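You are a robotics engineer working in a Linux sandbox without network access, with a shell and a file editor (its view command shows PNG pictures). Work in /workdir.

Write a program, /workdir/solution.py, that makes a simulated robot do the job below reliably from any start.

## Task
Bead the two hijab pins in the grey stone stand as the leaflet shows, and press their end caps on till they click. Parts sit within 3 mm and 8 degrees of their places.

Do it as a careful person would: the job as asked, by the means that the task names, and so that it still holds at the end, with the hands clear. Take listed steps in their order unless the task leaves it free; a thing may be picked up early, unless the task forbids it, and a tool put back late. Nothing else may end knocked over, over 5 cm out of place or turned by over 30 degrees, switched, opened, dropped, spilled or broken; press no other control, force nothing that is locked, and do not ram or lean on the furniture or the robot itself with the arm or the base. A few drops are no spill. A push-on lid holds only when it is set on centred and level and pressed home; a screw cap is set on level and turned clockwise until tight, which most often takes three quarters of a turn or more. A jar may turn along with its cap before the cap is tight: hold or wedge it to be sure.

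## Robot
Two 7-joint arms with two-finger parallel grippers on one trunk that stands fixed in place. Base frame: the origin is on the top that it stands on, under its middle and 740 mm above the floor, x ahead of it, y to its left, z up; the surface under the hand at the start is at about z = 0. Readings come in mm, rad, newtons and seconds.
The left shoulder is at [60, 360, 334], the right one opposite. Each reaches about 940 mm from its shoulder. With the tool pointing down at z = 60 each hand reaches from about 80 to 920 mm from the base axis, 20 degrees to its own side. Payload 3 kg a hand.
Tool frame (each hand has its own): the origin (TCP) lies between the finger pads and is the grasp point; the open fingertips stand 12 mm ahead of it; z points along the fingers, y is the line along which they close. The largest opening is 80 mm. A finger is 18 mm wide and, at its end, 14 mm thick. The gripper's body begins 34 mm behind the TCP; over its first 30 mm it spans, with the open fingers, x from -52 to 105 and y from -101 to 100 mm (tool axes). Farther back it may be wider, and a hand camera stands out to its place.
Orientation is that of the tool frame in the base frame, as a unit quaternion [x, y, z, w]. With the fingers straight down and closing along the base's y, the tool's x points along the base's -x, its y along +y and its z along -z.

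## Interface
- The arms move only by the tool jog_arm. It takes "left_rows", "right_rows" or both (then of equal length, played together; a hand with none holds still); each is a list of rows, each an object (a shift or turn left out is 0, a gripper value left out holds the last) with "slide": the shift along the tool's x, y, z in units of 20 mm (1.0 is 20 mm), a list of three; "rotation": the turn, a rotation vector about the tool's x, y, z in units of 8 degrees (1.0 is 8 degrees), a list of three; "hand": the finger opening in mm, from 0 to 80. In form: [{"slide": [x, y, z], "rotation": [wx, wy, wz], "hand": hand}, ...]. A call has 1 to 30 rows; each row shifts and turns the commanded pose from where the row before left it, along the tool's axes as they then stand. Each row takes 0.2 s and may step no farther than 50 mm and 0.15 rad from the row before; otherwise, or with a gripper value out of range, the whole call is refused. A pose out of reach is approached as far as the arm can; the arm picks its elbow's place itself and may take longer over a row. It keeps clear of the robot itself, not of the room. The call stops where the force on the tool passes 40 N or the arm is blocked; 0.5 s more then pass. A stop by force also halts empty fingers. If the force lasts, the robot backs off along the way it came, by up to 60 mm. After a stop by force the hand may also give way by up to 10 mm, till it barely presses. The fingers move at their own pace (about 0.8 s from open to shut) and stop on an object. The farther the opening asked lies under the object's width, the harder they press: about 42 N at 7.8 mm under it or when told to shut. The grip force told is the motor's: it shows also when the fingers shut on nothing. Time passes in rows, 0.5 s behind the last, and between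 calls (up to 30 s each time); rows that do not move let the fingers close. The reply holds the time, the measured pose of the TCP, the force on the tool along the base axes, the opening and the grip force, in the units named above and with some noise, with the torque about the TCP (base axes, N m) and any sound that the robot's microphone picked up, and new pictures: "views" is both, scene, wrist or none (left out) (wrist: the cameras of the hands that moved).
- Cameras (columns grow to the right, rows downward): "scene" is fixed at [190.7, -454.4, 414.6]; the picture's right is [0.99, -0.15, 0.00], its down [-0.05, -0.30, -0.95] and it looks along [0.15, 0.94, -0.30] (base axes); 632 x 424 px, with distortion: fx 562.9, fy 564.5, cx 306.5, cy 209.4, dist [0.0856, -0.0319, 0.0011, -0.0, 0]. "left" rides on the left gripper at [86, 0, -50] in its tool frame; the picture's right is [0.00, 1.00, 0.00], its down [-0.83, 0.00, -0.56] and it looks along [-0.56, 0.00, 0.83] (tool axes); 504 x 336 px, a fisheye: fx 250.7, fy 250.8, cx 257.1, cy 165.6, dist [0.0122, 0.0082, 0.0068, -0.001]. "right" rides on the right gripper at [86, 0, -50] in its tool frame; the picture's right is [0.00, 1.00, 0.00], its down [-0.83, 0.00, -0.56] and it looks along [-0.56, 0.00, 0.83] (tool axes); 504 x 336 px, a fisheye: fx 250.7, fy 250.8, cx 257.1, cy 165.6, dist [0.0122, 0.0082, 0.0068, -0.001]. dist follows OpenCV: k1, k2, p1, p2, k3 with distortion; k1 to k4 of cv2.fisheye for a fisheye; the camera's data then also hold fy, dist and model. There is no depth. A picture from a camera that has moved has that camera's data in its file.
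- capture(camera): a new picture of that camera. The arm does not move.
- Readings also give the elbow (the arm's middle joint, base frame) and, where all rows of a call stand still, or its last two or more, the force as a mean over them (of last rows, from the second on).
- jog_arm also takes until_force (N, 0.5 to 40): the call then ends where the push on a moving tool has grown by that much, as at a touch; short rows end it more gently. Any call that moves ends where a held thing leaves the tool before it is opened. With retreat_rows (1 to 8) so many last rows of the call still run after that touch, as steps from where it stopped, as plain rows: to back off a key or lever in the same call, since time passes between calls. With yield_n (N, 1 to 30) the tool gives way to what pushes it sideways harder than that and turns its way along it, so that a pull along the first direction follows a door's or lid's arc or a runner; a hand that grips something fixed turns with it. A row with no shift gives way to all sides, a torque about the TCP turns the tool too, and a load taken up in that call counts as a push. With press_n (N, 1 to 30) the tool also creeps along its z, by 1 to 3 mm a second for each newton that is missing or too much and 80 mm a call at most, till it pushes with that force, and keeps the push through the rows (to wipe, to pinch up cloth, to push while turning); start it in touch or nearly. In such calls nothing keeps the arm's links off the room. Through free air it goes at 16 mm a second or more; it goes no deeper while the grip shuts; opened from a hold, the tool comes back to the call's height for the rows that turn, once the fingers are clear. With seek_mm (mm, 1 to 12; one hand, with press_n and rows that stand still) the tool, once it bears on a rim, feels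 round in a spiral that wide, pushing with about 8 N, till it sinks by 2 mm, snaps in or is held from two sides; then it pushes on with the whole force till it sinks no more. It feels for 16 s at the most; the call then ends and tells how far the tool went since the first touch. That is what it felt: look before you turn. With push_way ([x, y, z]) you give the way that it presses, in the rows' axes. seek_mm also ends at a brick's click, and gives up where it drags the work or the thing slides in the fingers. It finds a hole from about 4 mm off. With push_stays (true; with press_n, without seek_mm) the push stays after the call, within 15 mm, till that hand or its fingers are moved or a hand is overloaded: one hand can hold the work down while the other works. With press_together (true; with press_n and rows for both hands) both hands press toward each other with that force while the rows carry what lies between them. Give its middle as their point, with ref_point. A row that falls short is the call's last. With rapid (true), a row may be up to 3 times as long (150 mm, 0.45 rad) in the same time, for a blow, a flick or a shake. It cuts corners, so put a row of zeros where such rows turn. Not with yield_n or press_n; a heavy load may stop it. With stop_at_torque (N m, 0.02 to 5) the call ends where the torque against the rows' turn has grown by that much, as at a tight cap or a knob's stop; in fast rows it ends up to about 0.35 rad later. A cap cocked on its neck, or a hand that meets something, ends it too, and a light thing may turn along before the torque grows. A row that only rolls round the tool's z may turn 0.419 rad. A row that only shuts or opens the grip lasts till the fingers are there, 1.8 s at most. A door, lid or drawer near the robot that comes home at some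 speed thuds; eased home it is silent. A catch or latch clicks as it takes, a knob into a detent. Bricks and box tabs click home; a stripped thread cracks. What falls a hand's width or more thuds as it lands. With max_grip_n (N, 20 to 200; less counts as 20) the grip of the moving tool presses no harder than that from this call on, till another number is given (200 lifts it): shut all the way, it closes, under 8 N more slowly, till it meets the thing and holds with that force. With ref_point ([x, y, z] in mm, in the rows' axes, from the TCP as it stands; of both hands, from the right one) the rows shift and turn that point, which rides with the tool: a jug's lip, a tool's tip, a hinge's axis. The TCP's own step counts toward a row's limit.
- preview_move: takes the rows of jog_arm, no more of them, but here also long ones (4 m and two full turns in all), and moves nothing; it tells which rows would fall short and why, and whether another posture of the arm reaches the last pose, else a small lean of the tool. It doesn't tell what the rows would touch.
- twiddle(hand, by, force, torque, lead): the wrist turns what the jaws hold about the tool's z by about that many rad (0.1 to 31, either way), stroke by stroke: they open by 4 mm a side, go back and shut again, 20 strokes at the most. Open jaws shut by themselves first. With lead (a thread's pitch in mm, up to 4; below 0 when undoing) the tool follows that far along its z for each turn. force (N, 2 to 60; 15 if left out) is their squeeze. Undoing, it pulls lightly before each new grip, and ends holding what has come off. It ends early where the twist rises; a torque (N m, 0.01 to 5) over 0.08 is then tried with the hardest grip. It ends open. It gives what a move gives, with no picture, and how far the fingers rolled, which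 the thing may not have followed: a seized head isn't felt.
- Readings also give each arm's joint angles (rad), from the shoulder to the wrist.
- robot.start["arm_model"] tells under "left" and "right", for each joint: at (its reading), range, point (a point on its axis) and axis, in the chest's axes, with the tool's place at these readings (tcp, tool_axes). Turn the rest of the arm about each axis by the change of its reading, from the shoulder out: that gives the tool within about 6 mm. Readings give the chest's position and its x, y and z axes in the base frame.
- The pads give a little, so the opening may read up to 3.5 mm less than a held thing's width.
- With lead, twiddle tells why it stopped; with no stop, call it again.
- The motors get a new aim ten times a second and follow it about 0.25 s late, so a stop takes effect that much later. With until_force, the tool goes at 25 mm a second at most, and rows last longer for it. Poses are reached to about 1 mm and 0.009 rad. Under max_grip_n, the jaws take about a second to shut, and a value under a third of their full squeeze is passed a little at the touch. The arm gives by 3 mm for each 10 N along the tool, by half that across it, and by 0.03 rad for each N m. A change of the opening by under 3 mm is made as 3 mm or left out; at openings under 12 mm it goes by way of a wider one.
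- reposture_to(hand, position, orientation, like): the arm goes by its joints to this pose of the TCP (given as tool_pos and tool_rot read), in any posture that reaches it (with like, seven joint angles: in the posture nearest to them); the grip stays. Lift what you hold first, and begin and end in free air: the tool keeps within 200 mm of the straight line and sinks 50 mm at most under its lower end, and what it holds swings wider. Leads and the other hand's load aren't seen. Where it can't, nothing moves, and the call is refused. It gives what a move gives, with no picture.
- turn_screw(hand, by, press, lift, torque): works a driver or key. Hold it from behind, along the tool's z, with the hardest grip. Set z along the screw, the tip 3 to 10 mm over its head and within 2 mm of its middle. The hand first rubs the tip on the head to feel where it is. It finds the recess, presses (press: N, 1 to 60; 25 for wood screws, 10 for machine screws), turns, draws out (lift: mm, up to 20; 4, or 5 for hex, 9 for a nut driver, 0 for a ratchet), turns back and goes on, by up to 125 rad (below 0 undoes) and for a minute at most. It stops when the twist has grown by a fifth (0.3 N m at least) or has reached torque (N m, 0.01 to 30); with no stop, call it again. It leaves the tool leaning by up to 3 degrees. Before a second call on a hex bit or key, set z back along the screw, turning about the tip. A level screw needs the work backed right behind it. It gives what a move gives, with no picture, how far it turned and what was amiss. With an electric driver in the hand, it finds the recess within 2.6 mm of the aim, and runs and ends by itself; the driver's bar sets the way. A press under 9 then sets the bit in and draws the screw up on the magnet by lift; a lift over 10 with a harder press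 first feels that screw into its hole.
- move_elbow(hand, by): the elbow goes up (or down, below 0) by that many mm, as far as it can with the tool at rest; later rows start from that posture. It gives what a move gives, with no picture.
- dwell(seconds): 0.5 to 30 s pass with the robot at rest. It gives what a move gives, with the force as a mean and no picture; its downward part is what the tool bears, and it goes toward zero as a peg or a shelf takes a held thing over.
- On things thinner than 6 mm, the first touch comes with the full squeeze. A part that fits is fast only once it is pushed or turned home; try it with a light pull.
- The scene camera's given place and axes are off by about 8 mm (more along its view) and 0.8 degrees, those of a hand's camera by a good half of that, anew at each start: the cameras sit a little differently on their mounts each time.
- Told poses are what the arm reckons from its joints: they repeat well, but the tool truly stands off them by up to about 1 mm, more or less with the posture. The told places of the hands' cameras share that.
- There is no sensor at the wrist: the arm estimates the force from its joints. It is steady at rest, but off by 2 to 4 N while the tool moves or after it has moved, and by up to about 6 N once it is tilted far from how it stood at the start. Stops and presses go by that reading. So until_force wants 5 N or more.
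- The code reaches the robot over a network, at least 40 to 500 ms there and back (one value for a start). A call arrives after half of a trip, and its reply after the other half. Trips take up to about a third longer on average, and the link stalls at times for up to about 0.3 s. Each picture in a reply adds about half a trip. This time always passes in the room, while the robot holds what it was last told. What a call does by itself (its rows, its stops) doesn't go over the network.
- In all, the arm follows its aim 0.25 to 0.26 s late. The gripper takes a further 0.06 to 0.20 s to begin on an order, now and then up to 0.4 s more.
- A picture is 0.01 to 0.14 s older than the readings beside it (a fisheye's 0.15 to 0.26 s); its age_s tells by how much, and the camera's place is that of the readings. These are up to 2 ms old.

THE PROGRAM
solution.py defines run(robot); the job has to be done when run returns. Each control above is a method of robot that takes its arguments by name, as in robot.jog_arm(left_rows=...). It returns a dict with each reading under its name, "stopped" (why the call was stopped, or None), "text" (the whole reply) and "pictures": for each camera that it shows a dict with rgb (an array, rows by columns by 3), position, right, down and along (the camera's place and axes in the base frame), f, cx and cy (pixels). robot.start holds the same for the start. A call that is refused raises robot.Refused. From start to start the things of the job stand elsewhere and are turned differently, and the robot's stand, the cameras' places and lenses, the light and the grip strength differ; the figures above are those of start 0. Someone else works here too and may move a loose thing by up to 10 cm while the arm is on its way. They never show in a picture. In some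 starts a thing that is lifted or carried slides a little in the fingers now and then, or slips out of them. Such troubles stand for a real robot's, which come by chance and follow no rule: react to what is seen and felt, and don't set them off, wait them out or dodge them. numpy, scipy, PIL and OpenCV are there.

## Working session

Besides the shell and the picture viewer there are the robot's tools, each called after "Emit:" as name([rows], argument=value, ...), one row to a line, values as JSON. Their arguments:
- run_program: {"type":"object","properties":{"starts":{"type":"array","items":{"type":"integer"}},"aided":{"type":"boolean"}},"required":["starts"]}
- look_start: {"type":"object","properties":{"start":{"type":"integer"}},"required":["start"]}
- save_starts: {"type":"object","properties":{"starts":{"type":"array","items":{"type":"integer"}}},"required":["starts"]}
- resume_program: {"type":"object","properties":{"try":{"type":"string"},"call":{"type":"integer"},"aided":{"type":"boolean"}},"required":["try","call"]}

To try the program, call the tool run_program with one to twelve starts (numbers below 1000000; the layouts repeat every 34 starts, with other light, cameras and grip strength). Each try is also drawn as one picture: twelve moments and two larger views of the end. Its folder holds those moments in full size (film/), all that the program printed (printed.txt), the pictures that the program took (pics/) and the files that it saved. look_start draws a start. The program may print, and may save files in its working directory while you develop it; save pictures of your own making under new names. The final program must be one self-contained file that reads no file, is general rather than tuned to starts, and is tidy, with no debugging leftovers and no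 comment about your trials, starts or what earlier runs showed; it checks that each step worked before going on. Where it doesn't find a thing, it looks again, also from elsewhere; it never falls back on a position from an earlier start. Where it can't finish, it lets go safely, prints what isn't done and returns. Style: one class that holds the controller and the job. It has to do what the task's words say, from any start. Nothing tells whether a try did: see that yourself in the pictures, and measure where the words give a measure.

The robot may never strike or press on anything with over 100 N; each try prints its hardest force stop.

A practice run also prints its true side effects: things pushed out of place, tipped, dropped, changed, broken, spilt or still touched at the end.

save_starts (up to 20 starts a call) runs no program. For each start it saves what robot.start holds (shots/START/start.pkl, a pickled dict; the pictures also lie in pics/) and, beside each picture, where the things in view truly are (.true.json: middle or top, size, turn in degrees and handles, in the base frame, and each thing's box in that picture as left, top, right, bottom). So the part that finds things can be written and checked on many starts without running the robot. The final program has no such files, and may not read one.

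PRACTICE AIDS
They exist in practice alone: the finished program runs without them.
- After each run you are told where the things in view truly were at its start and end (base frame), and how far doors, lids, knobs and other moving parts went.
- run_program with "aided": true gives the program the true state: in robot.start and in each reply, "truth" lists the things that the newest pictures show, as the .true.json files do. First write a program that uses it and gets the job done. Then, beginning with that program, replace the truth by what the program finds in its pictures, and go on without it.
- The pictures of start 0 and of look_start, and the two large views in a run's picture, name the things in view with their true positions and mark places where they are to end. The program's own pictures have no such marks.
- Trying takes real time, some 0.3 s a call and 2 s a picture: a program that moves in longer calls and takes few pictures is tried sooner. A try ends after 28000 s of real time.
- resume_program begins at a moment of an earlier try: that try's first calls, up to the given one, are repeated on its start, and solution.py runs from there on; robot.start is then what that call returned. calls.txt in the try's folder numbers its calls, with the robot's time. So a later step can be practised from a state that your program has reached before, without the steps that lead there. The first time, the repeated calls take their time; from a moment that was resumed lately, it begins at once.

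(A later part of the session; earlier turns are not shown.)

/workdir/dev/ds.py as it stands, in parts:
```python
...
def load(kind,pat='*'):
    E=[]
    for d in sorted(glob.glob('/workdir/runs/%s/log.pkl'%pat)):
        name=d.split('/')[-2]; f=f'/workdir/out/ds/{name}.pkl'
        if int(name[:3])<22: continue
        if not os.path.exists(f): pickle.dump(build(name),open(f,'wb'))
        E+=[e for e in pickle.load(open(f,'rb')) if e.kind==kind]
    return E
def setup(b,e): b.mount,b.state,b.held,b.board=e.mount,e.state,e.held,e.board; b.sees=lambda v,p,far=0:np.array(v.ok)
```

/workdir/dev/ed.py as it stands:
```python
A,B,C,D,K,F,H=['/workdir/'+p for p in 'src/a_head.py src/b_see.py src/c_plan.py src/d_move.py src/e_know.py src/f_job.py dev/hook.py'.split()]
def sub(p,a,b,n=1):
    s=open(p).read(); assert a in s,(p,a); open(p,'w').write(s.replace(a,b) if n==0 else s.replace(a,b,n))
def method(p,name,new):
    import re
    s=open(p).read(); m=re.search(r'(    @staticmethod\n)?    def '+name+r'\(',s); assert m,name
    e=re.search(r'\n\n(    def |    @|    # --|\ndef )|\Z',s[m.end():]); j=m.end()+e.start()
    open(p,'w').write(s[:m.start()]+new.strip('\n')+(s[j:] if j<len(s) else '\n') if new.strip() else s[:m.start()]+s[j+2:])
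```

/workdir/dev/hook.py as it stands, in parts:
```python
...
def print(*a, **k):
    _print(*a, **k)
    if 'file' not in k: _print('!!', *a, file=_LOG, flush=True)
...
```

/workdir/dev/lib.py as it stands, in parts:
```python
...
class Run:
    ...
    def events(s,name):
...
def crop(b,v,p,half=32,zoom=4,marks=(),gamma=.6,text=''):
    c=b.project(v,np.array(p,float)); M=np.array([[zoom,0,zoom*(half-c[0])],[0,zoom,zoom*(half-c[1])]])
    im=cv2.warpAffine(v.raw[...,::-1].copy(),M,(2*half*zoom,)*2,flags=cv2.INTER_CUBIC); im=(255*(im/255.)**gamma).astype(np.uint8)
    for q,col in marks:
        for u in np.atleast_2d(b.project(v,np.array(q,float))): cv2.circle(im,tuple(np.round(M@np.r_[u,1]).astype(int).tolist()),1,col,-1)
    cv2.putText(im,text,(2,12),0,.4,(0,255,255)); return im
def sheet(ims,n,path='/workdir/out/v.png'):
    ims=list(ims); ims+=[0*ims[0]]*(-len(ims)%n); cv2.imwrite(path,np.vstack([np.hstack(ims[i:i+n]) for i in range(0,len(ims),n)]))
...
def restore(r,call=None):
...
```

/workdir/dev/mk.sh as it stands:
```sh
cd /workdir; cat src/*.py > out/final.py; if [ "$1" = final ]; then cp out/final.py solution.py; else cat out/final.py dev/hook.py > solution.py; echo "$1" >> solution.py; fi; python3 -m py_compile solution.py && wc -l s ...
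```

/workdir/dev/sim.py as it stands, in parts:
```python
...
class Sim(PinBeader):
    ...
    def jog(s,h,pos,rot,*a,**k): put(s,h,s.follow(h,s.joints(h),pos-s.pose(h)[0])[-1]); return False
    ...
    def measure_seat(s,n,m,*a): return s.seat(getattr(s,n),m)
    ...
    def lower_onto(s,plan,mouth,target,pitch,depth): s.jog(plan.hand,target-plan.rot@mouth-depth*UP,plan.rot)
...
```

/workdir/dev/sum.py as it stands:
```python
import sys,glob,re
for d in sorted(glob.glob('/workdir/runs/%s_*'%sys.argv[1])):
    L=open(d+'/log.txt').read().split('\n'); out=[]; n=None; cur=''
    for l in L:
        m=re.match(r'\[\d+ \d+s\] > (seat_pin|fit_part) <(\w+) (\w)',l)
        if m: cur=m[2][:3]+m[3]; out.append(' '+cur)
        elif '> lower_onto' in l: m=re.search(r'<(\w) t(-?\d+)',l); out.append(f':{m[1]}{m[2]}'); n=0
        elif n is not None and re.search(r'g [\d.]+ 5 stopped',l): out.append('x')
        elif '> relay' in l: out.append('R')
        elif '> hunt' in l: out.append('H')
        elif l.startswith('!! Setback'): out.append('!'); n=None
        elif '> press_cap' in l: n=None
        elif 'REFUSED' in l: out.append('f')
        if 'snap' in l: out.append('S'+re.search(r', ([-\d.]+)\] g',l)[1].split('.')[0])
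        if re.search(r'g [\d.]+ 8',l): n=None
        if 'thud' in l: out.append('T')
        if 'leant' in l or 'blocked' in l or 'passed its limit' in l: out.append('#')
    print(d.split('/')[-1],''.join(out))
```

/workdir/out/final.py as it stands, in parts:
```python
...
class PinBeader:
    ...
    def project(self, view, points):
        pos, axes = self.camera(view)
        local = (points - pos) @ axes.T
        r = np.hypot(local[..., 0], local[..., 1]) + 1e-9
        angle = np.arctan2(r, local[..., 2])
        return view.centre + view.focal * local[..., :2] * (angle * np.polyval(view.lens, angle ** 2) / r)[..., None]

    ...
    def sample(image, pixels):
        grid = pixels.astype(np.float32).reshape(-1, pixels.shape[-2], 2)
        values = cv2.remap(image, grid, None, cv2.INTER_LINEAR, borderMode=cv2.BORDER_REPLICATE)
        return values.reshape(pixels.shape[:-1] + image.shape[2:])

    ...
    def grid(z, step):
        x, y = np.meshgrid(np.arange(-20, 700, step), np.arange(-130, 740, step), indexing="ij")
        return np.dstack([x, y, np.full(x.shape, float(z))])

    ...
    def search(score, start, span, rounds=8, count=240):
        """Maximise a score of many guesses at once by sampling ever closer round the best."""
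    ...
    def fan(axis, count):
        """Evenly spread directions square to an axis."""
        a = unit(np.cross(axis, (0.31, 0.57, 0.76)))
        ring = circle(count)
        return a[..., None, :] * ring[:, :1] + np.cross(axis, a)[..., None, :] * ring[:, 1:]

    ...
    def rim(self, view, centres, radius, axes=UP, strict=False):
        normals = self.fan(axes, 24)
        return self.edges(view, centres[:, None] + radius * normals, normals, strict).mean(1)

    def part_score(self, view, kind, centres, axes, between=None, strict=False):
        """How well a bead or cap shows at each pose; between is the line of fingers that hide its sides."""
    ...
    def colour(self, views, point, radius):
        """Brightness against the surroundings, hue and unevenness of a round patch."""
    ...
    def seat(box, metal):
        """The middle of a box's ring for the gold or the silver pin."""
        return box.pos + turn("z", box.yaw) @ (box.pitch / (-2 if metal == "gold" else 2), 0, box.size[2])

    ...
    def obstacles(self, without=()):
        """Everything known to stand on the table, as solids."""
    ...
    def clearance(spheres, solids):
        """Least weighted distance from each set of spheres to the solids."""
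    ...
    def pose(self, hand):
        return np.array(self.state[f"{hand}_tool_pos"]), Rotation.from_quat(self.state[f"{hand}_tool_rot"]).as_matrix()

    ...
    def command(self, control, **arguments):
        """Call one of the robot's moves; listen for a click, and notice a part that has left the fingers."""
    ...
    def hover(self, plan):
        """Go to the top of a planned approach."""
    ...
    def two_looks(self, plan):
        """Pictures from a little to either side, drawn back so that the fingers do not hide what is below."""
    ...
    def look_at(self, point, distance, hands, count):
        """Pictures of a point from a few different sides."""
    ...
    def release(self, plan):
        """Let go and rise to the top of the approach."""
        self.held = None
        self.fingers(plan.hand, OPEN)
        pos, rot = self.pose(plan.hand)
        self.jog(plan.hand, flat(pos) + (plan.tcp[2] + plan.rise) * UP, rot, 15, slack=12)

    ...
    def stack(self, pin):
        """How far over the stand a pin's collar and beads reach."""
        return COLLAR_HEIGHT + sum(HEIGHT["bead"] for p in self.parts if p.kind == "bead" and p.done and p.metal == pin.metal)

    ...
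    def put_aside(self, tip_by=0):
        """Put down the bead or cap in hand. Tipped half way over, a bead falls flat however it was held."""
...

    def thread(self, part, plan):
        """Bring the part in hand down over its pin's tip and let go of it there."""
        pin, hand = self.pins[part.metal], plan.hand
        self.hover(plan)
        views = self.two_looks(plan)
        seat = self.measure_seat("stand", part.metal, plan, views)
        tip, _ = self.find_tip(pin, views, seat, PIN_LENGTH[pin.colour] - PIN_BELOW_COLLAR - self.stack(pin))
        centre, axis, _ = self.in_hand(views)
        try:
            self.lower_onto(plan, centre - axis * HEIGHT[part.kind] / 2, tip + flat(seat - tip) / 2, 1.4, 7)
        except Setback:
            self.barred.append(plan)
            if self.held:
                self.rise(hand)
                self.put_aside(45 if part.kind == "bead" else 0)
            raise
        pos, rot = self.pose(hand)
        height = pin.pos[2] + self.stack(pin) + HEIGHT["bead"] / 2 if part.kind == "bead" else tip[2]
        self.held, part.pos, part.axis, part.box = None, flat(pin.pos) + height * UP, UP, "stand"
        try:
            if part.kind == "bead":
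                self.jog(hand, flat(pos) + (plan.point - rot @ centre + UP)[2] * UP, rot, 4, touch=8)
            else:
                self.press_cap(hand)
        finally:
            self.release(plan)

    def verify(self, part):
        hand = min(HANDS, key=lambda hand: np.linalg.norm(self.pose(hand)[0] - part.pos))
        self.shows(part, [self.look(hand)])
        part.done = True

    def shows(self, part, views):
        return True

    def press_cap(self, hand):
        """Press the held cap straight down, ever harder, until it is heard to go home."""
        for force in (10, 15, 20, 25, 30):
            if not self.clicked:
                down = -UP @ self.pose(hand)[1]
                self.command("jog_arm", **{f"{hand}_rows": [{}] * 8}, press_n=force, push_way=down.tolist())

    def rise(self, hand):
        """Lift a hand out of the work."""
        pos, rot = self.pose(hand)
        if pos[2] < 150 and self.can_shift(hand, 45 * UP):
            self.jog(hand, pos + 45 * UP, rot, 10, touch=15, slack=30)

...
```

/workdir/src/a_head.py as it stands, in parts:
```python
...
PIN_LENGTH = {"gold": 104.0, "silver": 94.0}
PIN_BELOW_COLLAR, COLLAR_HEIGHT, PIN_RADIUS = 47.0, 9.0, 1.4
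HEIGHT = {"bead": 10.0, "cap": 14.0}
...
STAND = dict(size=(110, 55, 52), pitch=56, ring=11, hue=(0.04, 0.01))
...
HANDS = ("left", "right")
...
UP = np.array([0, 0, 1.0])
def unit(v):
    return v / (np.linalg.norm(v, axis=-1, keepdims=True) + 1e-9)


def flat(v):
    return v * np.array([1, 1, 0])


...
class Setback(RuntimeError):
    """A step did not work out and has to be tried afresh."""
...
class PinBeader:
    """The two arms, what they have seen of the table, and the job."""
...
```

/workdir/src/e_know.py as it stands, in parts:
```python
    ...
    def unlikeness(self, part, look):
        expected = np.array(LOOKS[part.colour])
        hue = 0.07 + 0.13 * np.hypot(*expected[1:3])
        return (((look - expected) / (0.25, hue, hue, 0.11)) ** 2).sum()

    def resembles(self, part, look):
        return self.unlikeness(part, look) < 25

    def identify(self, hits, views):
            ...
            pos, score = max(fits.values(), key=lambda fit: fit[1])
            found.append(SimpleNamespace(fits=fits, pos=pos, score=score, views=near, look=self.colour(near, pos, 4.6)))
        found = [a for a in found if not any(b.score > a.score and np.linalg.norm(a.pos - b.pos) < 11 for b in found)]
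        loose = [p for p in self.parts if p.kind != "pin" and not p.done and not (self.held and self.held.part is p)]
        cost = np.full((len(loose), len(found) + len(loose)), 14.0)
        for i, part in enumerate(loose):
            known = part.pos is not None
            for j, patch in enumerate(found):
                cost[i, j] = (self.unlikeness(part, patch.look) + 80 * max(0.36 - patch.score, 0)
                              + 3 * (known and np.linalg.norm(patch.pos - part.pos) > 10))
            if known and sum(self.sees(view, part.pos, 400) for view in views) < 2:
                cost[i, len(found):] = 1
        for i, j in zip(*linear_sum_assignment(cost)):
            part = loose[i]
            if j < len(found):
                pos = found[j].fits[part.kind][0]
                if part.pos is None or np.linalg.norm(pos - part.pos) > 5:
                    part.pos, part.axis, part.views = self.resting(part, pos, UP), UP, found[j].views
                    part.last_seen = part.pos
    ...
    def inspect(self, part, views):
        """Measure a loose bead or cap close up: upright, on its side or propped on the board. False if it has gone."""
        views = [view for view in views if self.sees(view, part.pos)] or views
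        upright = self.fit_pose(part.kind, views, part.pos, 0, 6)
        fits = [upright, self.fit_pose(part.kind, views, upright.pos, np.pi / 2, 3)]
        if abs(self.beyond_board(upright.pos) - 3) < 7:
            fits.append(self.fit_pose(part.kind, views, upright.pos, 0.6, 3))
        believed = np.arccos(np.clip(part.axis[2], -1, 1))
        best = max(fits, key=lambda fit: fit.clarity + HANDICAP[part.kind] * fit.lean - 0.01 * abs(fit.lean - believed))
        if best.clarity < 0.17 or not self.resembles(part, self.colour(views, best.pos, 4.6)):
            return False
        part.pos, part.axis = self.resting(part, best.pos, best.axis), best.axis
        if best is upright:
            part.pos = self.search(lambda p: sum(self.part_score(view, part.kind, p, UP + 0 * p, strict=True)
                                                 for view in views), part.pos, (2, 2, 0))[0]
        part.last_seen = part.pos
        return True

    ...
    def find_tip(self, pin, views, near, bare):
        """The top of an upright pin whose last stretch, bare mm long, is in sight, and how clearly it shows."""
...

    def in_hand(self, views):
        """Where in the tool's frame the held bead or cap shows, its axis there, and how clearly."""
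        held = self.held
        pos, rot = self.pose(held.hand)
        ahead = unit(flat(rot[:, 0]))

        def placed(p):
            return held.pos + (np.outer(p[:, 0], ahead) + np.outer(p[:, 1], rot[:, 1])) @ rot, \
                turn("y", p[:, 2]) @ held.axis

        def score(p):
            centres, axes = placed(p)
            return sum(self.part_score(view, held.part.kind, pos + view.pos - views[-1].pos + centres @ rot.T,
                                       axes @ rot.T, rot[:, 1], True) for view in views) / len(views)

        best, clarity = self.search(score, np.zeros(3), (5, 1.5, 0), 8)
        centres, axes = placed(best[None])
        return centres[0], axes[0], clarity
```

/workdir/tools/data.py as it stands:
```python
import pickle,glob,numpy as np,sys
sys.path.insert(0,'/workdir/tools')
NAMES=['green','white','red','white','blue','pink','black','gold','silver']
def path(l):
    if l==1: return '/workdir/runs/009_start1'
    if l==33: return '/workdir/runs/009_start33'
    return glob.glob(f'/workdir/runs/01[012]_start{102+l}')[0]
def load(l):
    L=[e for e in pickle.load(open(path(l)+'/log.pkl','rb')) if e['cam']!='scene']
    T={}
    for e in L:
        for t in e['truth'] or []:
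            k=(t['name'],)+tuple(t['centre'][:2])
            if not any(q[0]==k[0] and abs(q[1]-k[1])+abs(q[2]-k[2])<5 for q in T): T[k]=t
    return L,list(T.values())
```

View /workdir/out/v.png

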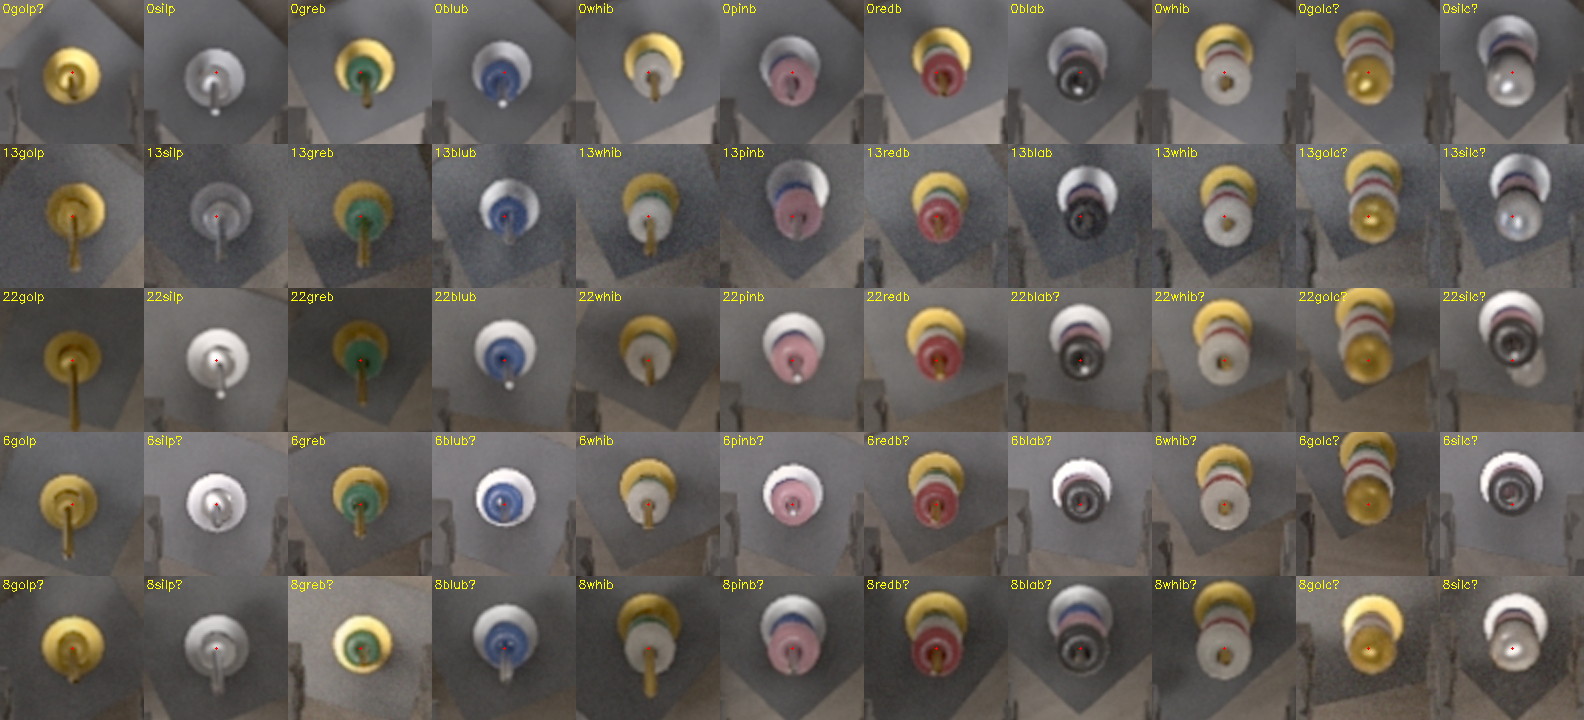

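```bash
cd /workdir; cat > /tmp/t.py <<'EOF'
import sys; sys.path.insert(0,'/workdir/dev')
from ds import *
from collections import defaultdict
b=PinBeader(SimpleNamespace(start={}))
D=[]
for e in load('in_hand'):
    setup(b,e); p,R=b.pose(b.held.hand); d=e.true-(p+R@b.held.pos); a=unit(flat(R[:,0])); dd=np.array([d@a,d@R[:,1],d[2]]); D.append(dd)
    if np.linalg.norm(d)>2.6 or e.t['tilt']>6: print(e.run,e.call,e.part.colour,e.part.kind,dd,e.t['tilt'])
D=np.array(D); print(len(D),D.mean(0),D.std(0))
E=load('shows'); M=defaultdict(list); prev={}
for e in E:
    setup(b,e); p=e.part; key=(e.run,p.metal)
    if p.kind!='pin' and key in prev:
        q=prev[key]
        def margin(views,pos):
            pos,s=b.search(lambda x:sum(b.part_score(v,p.kind,x,UP+0*x,strict=True) for v in views),pos,(2,2,0),5,96)
            look=b.colour(views,pos,4.6); return b.unlikeness(q.part,look)-b.unlikeness(p,look),b.unlikeness(p,look),s
        M[q.part.colour,p.colour,'pos' if e.there else 'MISS'].append(margin(e.views,p.pos))
        setup(b,q); M[q.part.colour,p.colour,'neg'].append(margin(q.views,p.pos))
    prev[key]=e
for k,v in sorted(M.items()): v=np.array(v); print(k,len(v),v.min(0),v.max(0))
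EOF
python3 /tmp/t.py
```

```text
022_start5 299 pink bead [2.65 0.26 0.61] 1
161 [ 0.34 -0.12  0.14] [0.87 0.41 0.39]
('black', 'silver', 'MISS') 2 [4.36 1.91 0.41] [8.79 2.78 0.65]
('black', 'silver', 'neg') 8 [-3.61  1.13  0.17] [6.77 6.66 0.63]
('black', 'silver', 'pos') 6 [24.21  5.02  0.38] [34.38 25.4   0.61]
('blue', 'pink', 'neg') 8 [-74.01  63.79   0.29] [-56.4   76.18   0.61]
('blue', 'pink', 'pos') 8 [50.89  0.12  0.45] [63.26  6.05  0.75]
('gold', 'green', 'neg') 9 [-125.61  105.8     0.12] [-74.17 138.15   0.39]
('gold', 'green', 'pos') 9 [28.49  0.95  0.49] [51.76  9.41  0.68]
('green', 'white', 'neg') 8 [-98.23  33.17   0.27] [-23.35 100.43   0.6 ]
('green', 'white', 'pos') 8 [33.89  1.51  0.49] [48.49  6.3   0.74]
('pink', 'black', 'neg') 8 [-64.91  41.33   0.26] [-41.14  69.28   0.67]
('pink', 'black', 'pos') 8 [6.45 3.13 0.39] [18.48 18.19  0.61]
('red', 'white', 'neg') 8 [-295.22  145.04    0.32] [-136.34  300.92    0.64]
('red', 'white', 'pos') 8 [32.79  0.78  0.67] [48.17  6.38  0.82]
('silver', 'blue', 'neg') 9 [-36.52  29.22   0.16] [-14.12  44.46   0.36]
('silver', 'blue', 'pos') 9 [87.96  0.26  0.25] [172.44   7.3    0.69]
('white', 'gold', 'neg') 8 [-51.83  32.61   0.19] [-29.63  56.38   0.61]
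('white', 'gold', 'pos') 8 [141.75   4.75   0.57] [191.99  16.3    0.69]
('white', 'red', 'neg') 8 [-47.07  31.09   0.15] [-29.73  52.34   0.77]
('white', 'red', 'pos') 8 [116.56   0.04   0.56] [292.89   9.69   0.69]
```

```bash
cd /workdir; grep -l "left the tool\|slipped" runs/*/log.txt runs/*/printed.txt 2>/dev/null; for f in $(grep -l "left the tool\|slipped" runs/*/log.txt); do echo == $f; grep -B9 -A3 "left the tool\|slipped" $f | cut -c1-200 | head -30; done; ls runs | sed 's/_start/:/' | tr '\n' ' '
```

```text
runs/020_start17/log.txt
runs/021_start17/log.txt
runs/020_start17/printed.txt
runs/021_start17/printed.txt
== runs/020_start17/log.txt
    .371 jog r [254.3 267.1 120.5] F [-2.3, 0.0, 1.2] g 13.0 
    .372 jog r [254.  267.1 135.1] F [-0.7, -0.4, 0.9] g 13.0 
!! Setback: the black bead did not go on.
[372 426s] > recover
    .373 jog r [253.9 267.2 180.6] F [0.3, -0.3, -1.2] g 13.0 15
[373 428s] > set_down <r t35 h120 c1.5 p[340. 440.   5.] y-0>
[373 428s] > hover <r t35 h120 c1.5 p[340. 440.   5.] y-0>
    .374 rep r [307.9 322.9 167.9] F [-1.8, -0.2, -0.2] g 13.0 
    .375 rep r [334.  366.5 152.2] F [-2.6, -1.8, -0.1] g 13.0 
    .376 rep r [336.  394.6 142.8] F [-2.0, 1.0, -1.3] g 0.0  heard: thud stopped (right hand): the held thing left the tool; the commanded pose is now the measured one
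!! Setback: the black bead slipped from the fingers.
[376 435s] > recover
    .377 jog r [335.6 395.2 188.5] F [-0.8, 0.7, -1.5] g 0.0 15
[377 437s] > fit_part <black bead None >
== runs/021_start17/log.txt
    .419 jog l [304.4 288.7 116. ] F [0.9, -0.1, 28.4] g 11.9 
!! Setback: the cap did not click.
[419 485s] > recover
    .420 jog l [301.7 288.2 153.3] F [1.4, 0.4, 0.8] g 11.9 15
!! Setback: the left hand fell short: None.
[420 488s] > recover
[420 488s] > set_down <l t35 h120 c0.3 p[340. 440.   7.] y0>
[420 488s] > hover <l t35 h120 c0.3 p[340. 440.   7.] y0>
    .421 rep l [334.4 346.4 151.9] F [-2.2, -0.8, 0.5] g 13.0 
    .422 rep l [348.5 389.5 114.3] F [1.5, 1.4, -0.2] g 0.0  heard: thud, thud stopped (left hand): the held thing left the tool; the commanded pose is now the measured one
!! Setback: the gold cap slipped from the fingers.
[422 491s] > recover
    .423 jog l [347.9 388.9 159.3] F [0.7, 1.3, -1.8] g 0.0 15
[423 493s] > fit_part <gold cap None >
002:1 004:1 005:3 006:1 007:1 008:14 009:1 009:33 010:102 010:104 010:105 010:106 010:107 010:108 010:109 010:110 010:111 010:112 010:113 010:114 011:115 011:116 011:117 011:118 011:119 011:120 011:121 011:122 011:123 011:124 012:125 012:126 012:127 012:128 012:129 012:130 012:131 012:132 012:133 012:134 013:1 014:1 015:1 016:17 017:17 018:17 019:14 020:17 021:17 022:2 022:3 022:4 022:5 023:0 023:1 023:10 023:12 023:13 023:15 023:6 023:7 023:8 023:9 024:19 025:0 025:11 025:13 025:22 025:26 025:31 025:33 025:6 025:8 025:9 026:1 026:15 026:16 026:20 026:24 026:27 
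```

```bash
cd /workdir; for r in 025_start0 025_start22; do awk '/> fit_part <silver cap/,0' runs/$r/log.txt | awk '/find_tip/,/shows/' | cut -c1-190; done; python3 dev/sum.py 025
```

```text
[447]   find_tip <silver pin [374.5 565.2  52. ] > -> ([375.81 562.6   99.  ] 0.49)  TRUE [375.0, 563.0, 52.0] tilt 0
[447]   in_hand (<v> <v>) -> ([-6.62 -0.4   7.69] [ 0.58  0.   -0.82] 0.30)  was [-6.68  0.    7.65] [ 0.58  0.   -0.82] world [370.81 535.18 135.3 ] [0. 0. 1.] TRUE [371.0, 536.0, 136.0] ti
[447 683s] > lower_onto <l t35 h130 c0.3 p[374. 565.  98.] y0> [-10.65  -0.42  13.41] [375.74 562.96  99.  ] 1.40 7
    .448 jog l [374.9 564.3 145.4] F [1.1, -1.6, 1.2] g 11.8 
    .449 jog l [375.5 563.3 118.6] F [0.1, -0.3, 0.1] g 11.8 7
    .450 jog l [375.6 563.4 118.8] F [0.2, -0.3, 0.2] g 11.8 
    .451 jog l [375.8 564.8 118.6] F [0.7, -0.4, 0.4] g 11.8 
    .452 jog l [375.8 564.7 118.6] F [0.8, -0.3, 0.5] g 11.8 
    .453 jog l [375.5 563.6 118.5] F [0.6, -0.7, 0.8] g 11.8 
    .454 jog l [375.1 563.5 109.8] F [0.6, -1.2, 0.9] g 11.8 5
[454 692s] > press_cap left
    .455 jog l [376.1 563.7 108.3] F [-1.9, -1.3, 9.9] g 11.8  heard: snap
    .456 jog l [375.9 563.7 108.3] F [-0.1, -2.0, 0.1] g 23.8 
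    .457 jog l [374.7 563.4 142.6] F [1.1, -0.4, 0.9] g 23.8 
[459]   shows <silver cap [374.5 565.2  99. ] > -> True 
[521]   find_tip <silver pin [241.  415.8  52. ] > -> ([239.94 416.4   99.  ] 0.57)  TRUE [241.0, 417.0, 52.0] tilt 0
[521]   in_hand (<v> <v>) -> ([ 0.28  0.86 12.31] [ 0.57 -0.   -0.82] 0.30)  was [-6.    0.    7.88] [ 0.57 -0.   -0.82] world [264.74 411.24 134.7 ] [0.01 0.   1.  ] TRUE [271.0, 417.0, 135
[521 705s] > lower_onto <l t35 h230 c1.0 p[241. 416.  98.] y0> [-3.72  0.87 18.06] [239.8  416.04  99.  ] 1.40 7
    .522 jog l [245.9 421.3 144.6] F [-1.5, 0.5, 2.2] g 11.8 
    .523 jog l [244.5 421.1 118.5] F [0.2, -2.1, 2.5] g 11.8 7
    .524 jog l [244.5 421.2 118.6] F [0.2, -2.0, 2.6] g 11.8 
    .525 jog l [245.6 421.1 118.5] F [-0.7, 0.0, 1.7] g 11.8 
    .526 jog l [245.6 421.2 118.5] F [-0.5, -0.1, 1.7] g 11.8 
    .527 jog l [245.6 421.1 118.5] F [-0.5, 0.0, 1.8] g 11.8 
    .528 jog l [244.7 420.5 118.5] F [-0.6, -1.4, 2.0] g 11.8 
    .529 jog l [244.6 420.4 109.2] F [-0.9, -0.6, 2.9] g 11.8 5
[529 714s] > press_cap left
    .530 jog l [245.7 422.  107.2] F [-2.3, -0.2, 7.4] g 11.8 
    .531 jog l [245.6 422.1 106.6] F [-0.7, -1.2, 14.7] g 11.8 
    .532 jog l [246.2 423.1 105.1] F [-0.3, 0.4, 19.4] g 11.8 
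    .533 jog l [247.  423.4 103.4] F [2.2, 2.8, 23.3] g 11.8 
    .534 jog l [248.  424.5 101.4] F [3.9, 2.8, 28.1] g 11.5 
    .535 jog l [248.8 425.  102.3] F [-0.5, 0.3, 2.0] g 23.5 
    .536 jog l [244.5 420.5 136.8] F [-2.2, -0.4, 1.1] g 23.5 
[538]   shows <silver cap [241.  415.8  99. ] > -> True 
025_start0  golp:l45x silp:l35x greb:l35xx blub:l35 whib:l35 pinb:l35 redb:l35 blabR:l35 whib:l35 golc:l35S9 silc:l35S9
025_start11  golp:r25x silp:r25xxx greb:l25 blubff:l15 whib:l25 pinb:r25 redb:l35 blab:l25 whib:l25 golcHR:l25S9 silcH:l25xS8
025_start13  golp:r25x silp:r25x greb:r25 blub:l35 whib:l25 pinbR:r25 redb:l35 blab:l35xx whibR:l35 golcR:l35S9 silcH:l35xS11
025_start22  golp:r15 silp:l35x greb:r25 blub:l35 whib:l35 pinb:l35 redb:l35 blab:l35 whib:l35 golcRff:l35xxxS10 silcHHH:l35
025_start26  golp:r25x silp! silp! silp! silp! silp! silp! silp! silp! silp!
025_start31  golp:r35x silp:r25 grebR:r25 blub:r25 whib:r25 pinb:r25 redb:r25 blabR:r25 whib:r25 golc:l45S11 silc:l35xxxxS9
025_start33  golp:r35x silp:r25xx greb:r35 blub:r25 whibRHRHRHRHR! whibHRHRHRHRHR! whibHRHRHRHRHR! whibHRHRHRHRHR! whibHRHRHRHRHR! whibHRHRHRHRHR! whibHRHRHRHRHR! whibHRHRHRHRHR! whibHRHRHRHRHR!
025_start6  golp:r25x silp:l45x greb:l35 blub:l45 whib:l35 pinb:l45 redb:l35 blab:l45 whib:l35 golc:l35xS12 silc:l45xx
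025_start8  golpf:r45 silp:r35x greb:l45 blub:r35 whib:r25 pinb! pinbH:r35 redb:r35 blab:r35 whib:r35 golc:l45xS7 silc:l45xS9
025_start9  golp:r25x silp:r15x greb:r45 blub:r25 whib:r45 pinb:r25 redb:r35 blabH:r25 whib:r35 golc:r35xxS11 silc:r25S12
```

```bash
cd /workdir; cat > /tmp/t.py <<'EOF'
import sys; sys.path.insert(0,'/workdir/dev')
from lib import *
ims=[]
for d in sorted(glob.glob('/workdir/runs/025_*')):
    r=Run(d.split('/')[-1]); b=r.b; st=restore(r).stand; out=[]
    for call,a,res,truth in r.events('shows'):
        p=a[0]
        if p.kind!='pin': break
        v=a[1][0]
        for metal in (['gold','silver'] if p.metal=='gold' else ['silver']):
            s=b.seat(st,metal); s2,sc=b.search(lambda x:b.rim(v,x,11),s,(3,3,0),5,96)
            tip,c=b.find_tip(b.pins[metal],[v],s2,30)
            col=[b.search(lambda x:b.rim(v,x,R),s2+4*UP,(1.5,1.5,0),4,48)[1] for R in (5,)]
            def br(R,z): return np.median(b.sample(v.img,b.project(v,s2+z*UP+R*b.fan(UP,16)))[:,0])
            out.append(f"{metal[0]}{'+' if metal==p.metal else '-'} tip{c:.2f} col{col[0]:.2f} dark{br(2,0)/br(8.5,0):.2f}")
            ims.append(crop(b,v,s2,half=28,zoom=2,text=out[-1][:2]))
    print(r.name,*out,sep=' | ')
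sheet(ims,15)
EOF
python3 /tmp/t.py
```

```text
025_start0 | g+ tip0.47 col0.48 dark0.79 | s- tip0.26 col0.21 dark0.43 | s+ tip0.45 col0.32 dark1.41
025_start11 | g+ tip0.47 col0.33 dark1.57 | s- tip0.31 col0.32 dark0.08 | s+ tip0.35 col0.34 dark1.64
025_start13 | g+ tip0.46 col0.36 dark1.07 | s- tip0.17 col0.20 dark0.97 | s+ tip0.33 col0.30 dark1.18
025_start22 | g+ tip0.46 col0.39 dark1.01 | s- tip0.30 col0.34 dark0.07 | s+ tip0.42 col0.38 dark1.09
025_start26 | g+ tip0.43 col0.38 dark0.90 | s- tip0.12 col0.33 dark0.15
025_start31 | g+ tip0.43 col0.43 dark1.00 | s- tip0.34 col0.25 dark1.46 | s+ tip0.32 col0.28 dark1.06
025_start33 | g+ tip0.46 col0.54 dark1.20 | s- tip0.14 col0.37 dark0.06 | s+ tip0.37 col0.36 dark1.20
025_start6 | g+ tip0.44 col0.38 dark0.98 | s- tip0.32 col0.28 dark0.21 | s+ tip0.34 col0.35 dark1.00
025_start8 | g+ tip0.39 col0.43 dark0.53 | s- tip0.19 col0.17 dark1.00 | s+ tip0.33 col0.35 dark1.55
025_start9 | g+ tip0.49 col0.41 dark2.69 | s- tip0.13 col0.26 dark0.55 | s+ tip0.34 col0.32 dark1.67
```

View /workdir/out/v.png

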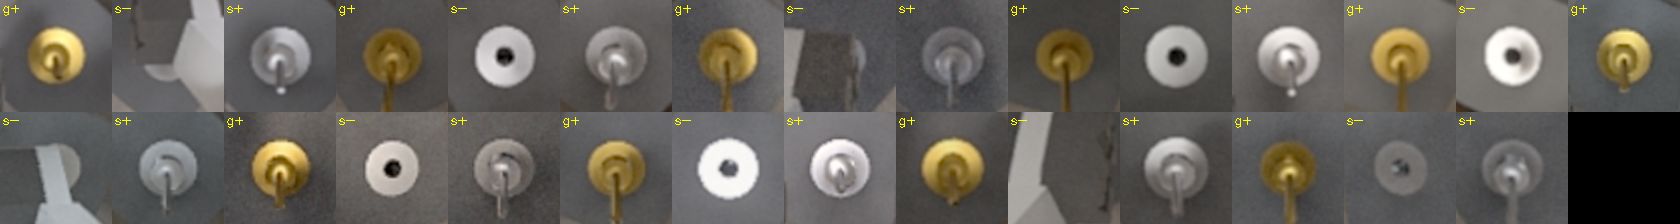

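```bash
cd /workdir; cat > /tmp/e2.py <<'EOF'
import sys; sys.path.insert(0,'/workdir/dev')
from ed import *
method(K,'resembles','')
sub(K,'not self.resembles(part, self.colour(views, best.pos, 4.6))','self.unlikeness(part, self.colour(views, best.pos, 4.6)) > 25')
sub(K,'''                cost[i, j] = (self.unlikeness(part, patch.look) + 80 * max(0.36 - patch.score, 0)
                              + 3 * (known and np.linalg.norm(patch.pos - part.pos) > 10))
''','''                owners = [p for p in loose if p.pos is not None and np.linalg.norm(patch.pos - p.pos) < 8]
                cost[i, j] = self.unlikeness(part, patch.look) + 80 * max(0.36 - patch.score, 0)
                if any(owner is part for owner in owners):
                    cost[i, j] = min(cost[i, j], 12) - 6
                else:
                    cost[i, j] += 3 * known + 6 * len(owners)
''')
method(F,'shows','')
method(F,'verify','''
    def verify(self, part):
        """Make sure by sight that a part is in its place on the stand, from other sides too if it seems not to be."""
        hands = sorted(HANDS, key=lambda hand: np.linalg.norm(self.pose(hand)[0] - part.pos))
        if not self.shows(part, [self.look(hands[0])]):
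            views = self.look_at(part.pos, 190, hands, 3)
            if not any(self.shows(part, [view]) for view in views):
                part.last_seen, part.pos, part.box = flat(part.pos), None, None
                raise Setback(f"the {part.name} is not on the stand")
        part.done = True
''')
sub(K,'''    def in_hand(self''','''    def shows(self, part, views):
        """Whether a pin fills its seat, or its topmost thing looks more like a given part than like the one before."""
        if part.kind == "pin":
            seat, _ = self.search(lambda p: sum(self.rim(v, p, STAND["ring"]) for v in views), part.pos, (3, 3, 0), 5, 96)
            filled = self.colour(views, seat, 2)[0] - self.colour(views, seat, 8.5)[0] > -0.9
            return filled and self.find_tip(part, views, seat, 30)[1] > 0.25
        before = [p for p in self.parts if p.done and p.metal == part.metal][-1]
        pos, _ = self.search(lambda p: sum(self.part_score(v, part.kind, p, UP + 0 * p, strict=True) for v in views),
                             part.pos, (2, 2, 0), 5, 96)
        look = self.colour(views, pos, 4.6)
        return self.unlikeness(part, look) < self.unlikeness(before, look)

    def in_hand(self''')
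method(F,'press_cap','''
    def press_cap(self, hand):
        """Press the held cap straight down, ever harder, until it is heard to go home."""
        for force in (10, 15, 20, 26):
            if not self.clicked:
                down = -UP @ self.pose(hand)[1]
                self.command("jog_arm", **{f"{hand}_rows": [{}] * 8}, press_n=force, push_way=down.tolist())
        if not self.clicked:
            raise Setback(f"the {self.held.part.name} did not click")
''')
method(F,'thread','''
    def thread(self, part, plan):
        """Bring the part in hand down over its pin's tip, press it home if it is a cap, and let go of it there."""
        pin, hand = self.pins[part.metal], plan.hand
        self.hover(plan)
        views = self.two_looks(plan)
        seat = self.measure_seat("stand", part.metal, plan, views)
        tip, _ = self.find_tip(pin, views, seat, PIN_LENGTH[pin.colour] - PIN_BELOW_COLLAR - self.stack(pin))
        centre, axis, _ = self.in_hand(views)
        try:
            self.lower_onto(plan, centre - axis * HEIGHT[part.kind] / 2, tip + flat(seat - tip) / 2, 1.4, 7)
            if part.kind == "cap":
                self.press_cap(hand)
        except Setback:
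            self.barred.append(plan)
            if self.held:
                self.rise(hand)
                self.put_aside(45 if part.kind == "bead" else 0)
            raise
        height = pin.pos[2] + self.stack(pin) + HEIGHT["bead"] / 2 if part.kind == "bead" else tip[2]
        self.held, part.pos, part.axis, part.box = None, flat(pin.pos) + height * UP, UP, "stand"
        try:
            if part.kind == "bead":
                pos, rot = self.pose(hand)
                self.jog(hand, flat(pos) + (plan.point - rot @ centre + UP)[2] * UP, rot, 4, touch=8)
        finally:
            self.release(plan)
''')
EOF
python3 /tmp/e2.py; sh dev/mk.sh
cat > dev/map.py <<'EOF'
import sys; sys.path.insert(0,'/workdir/dev')
from sim import *
ims=[]
for l in map(int,sys.argv[1:]):
    S=Sim(l); P=S.grid(0,1.5)[:420,40:560]; im=np.full(P.shape,255,np.uint8)
    for s in S.obstacles()[1:]:
        for z,c in ((60,150),(3,90)):
            m=S.clearance(np.dstack([P+z*UP,0*P[...,0]])[:,:,None],[s])<0; im[m]=np.minimum(im[m],c if s[5]>6 else 215)
    d=np.linalg.norm(P[...,:2]-(60,360),axis=-1); im[abs(d-101)<1]=(0,0,255); im[d<76]=(200,200,255)
    for p in S.parts: im[np.linalg.norm(P[...,:2]-p.pos[:2],axis=-1)<7]={'pin':(0,200,255),'bead':(255,0,0),'cap':(0,160,0)}[p.kind]
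    for m in PIN_LENGTH: im[np.linalg.norm(P[...,:2]-S.seat(S.stand,m)[:2],axis=-1)<7]=(255,0,255)
    im=im[::-1,::-1].copy(); cv2.putText(im,str(l),(5,20),0,.7,(0,0,255),2); ims.append(im)
sheet(ims,2)
EOF
python3 dev/map.py 14 19 28 26
```

```text
1536 solution.py
```

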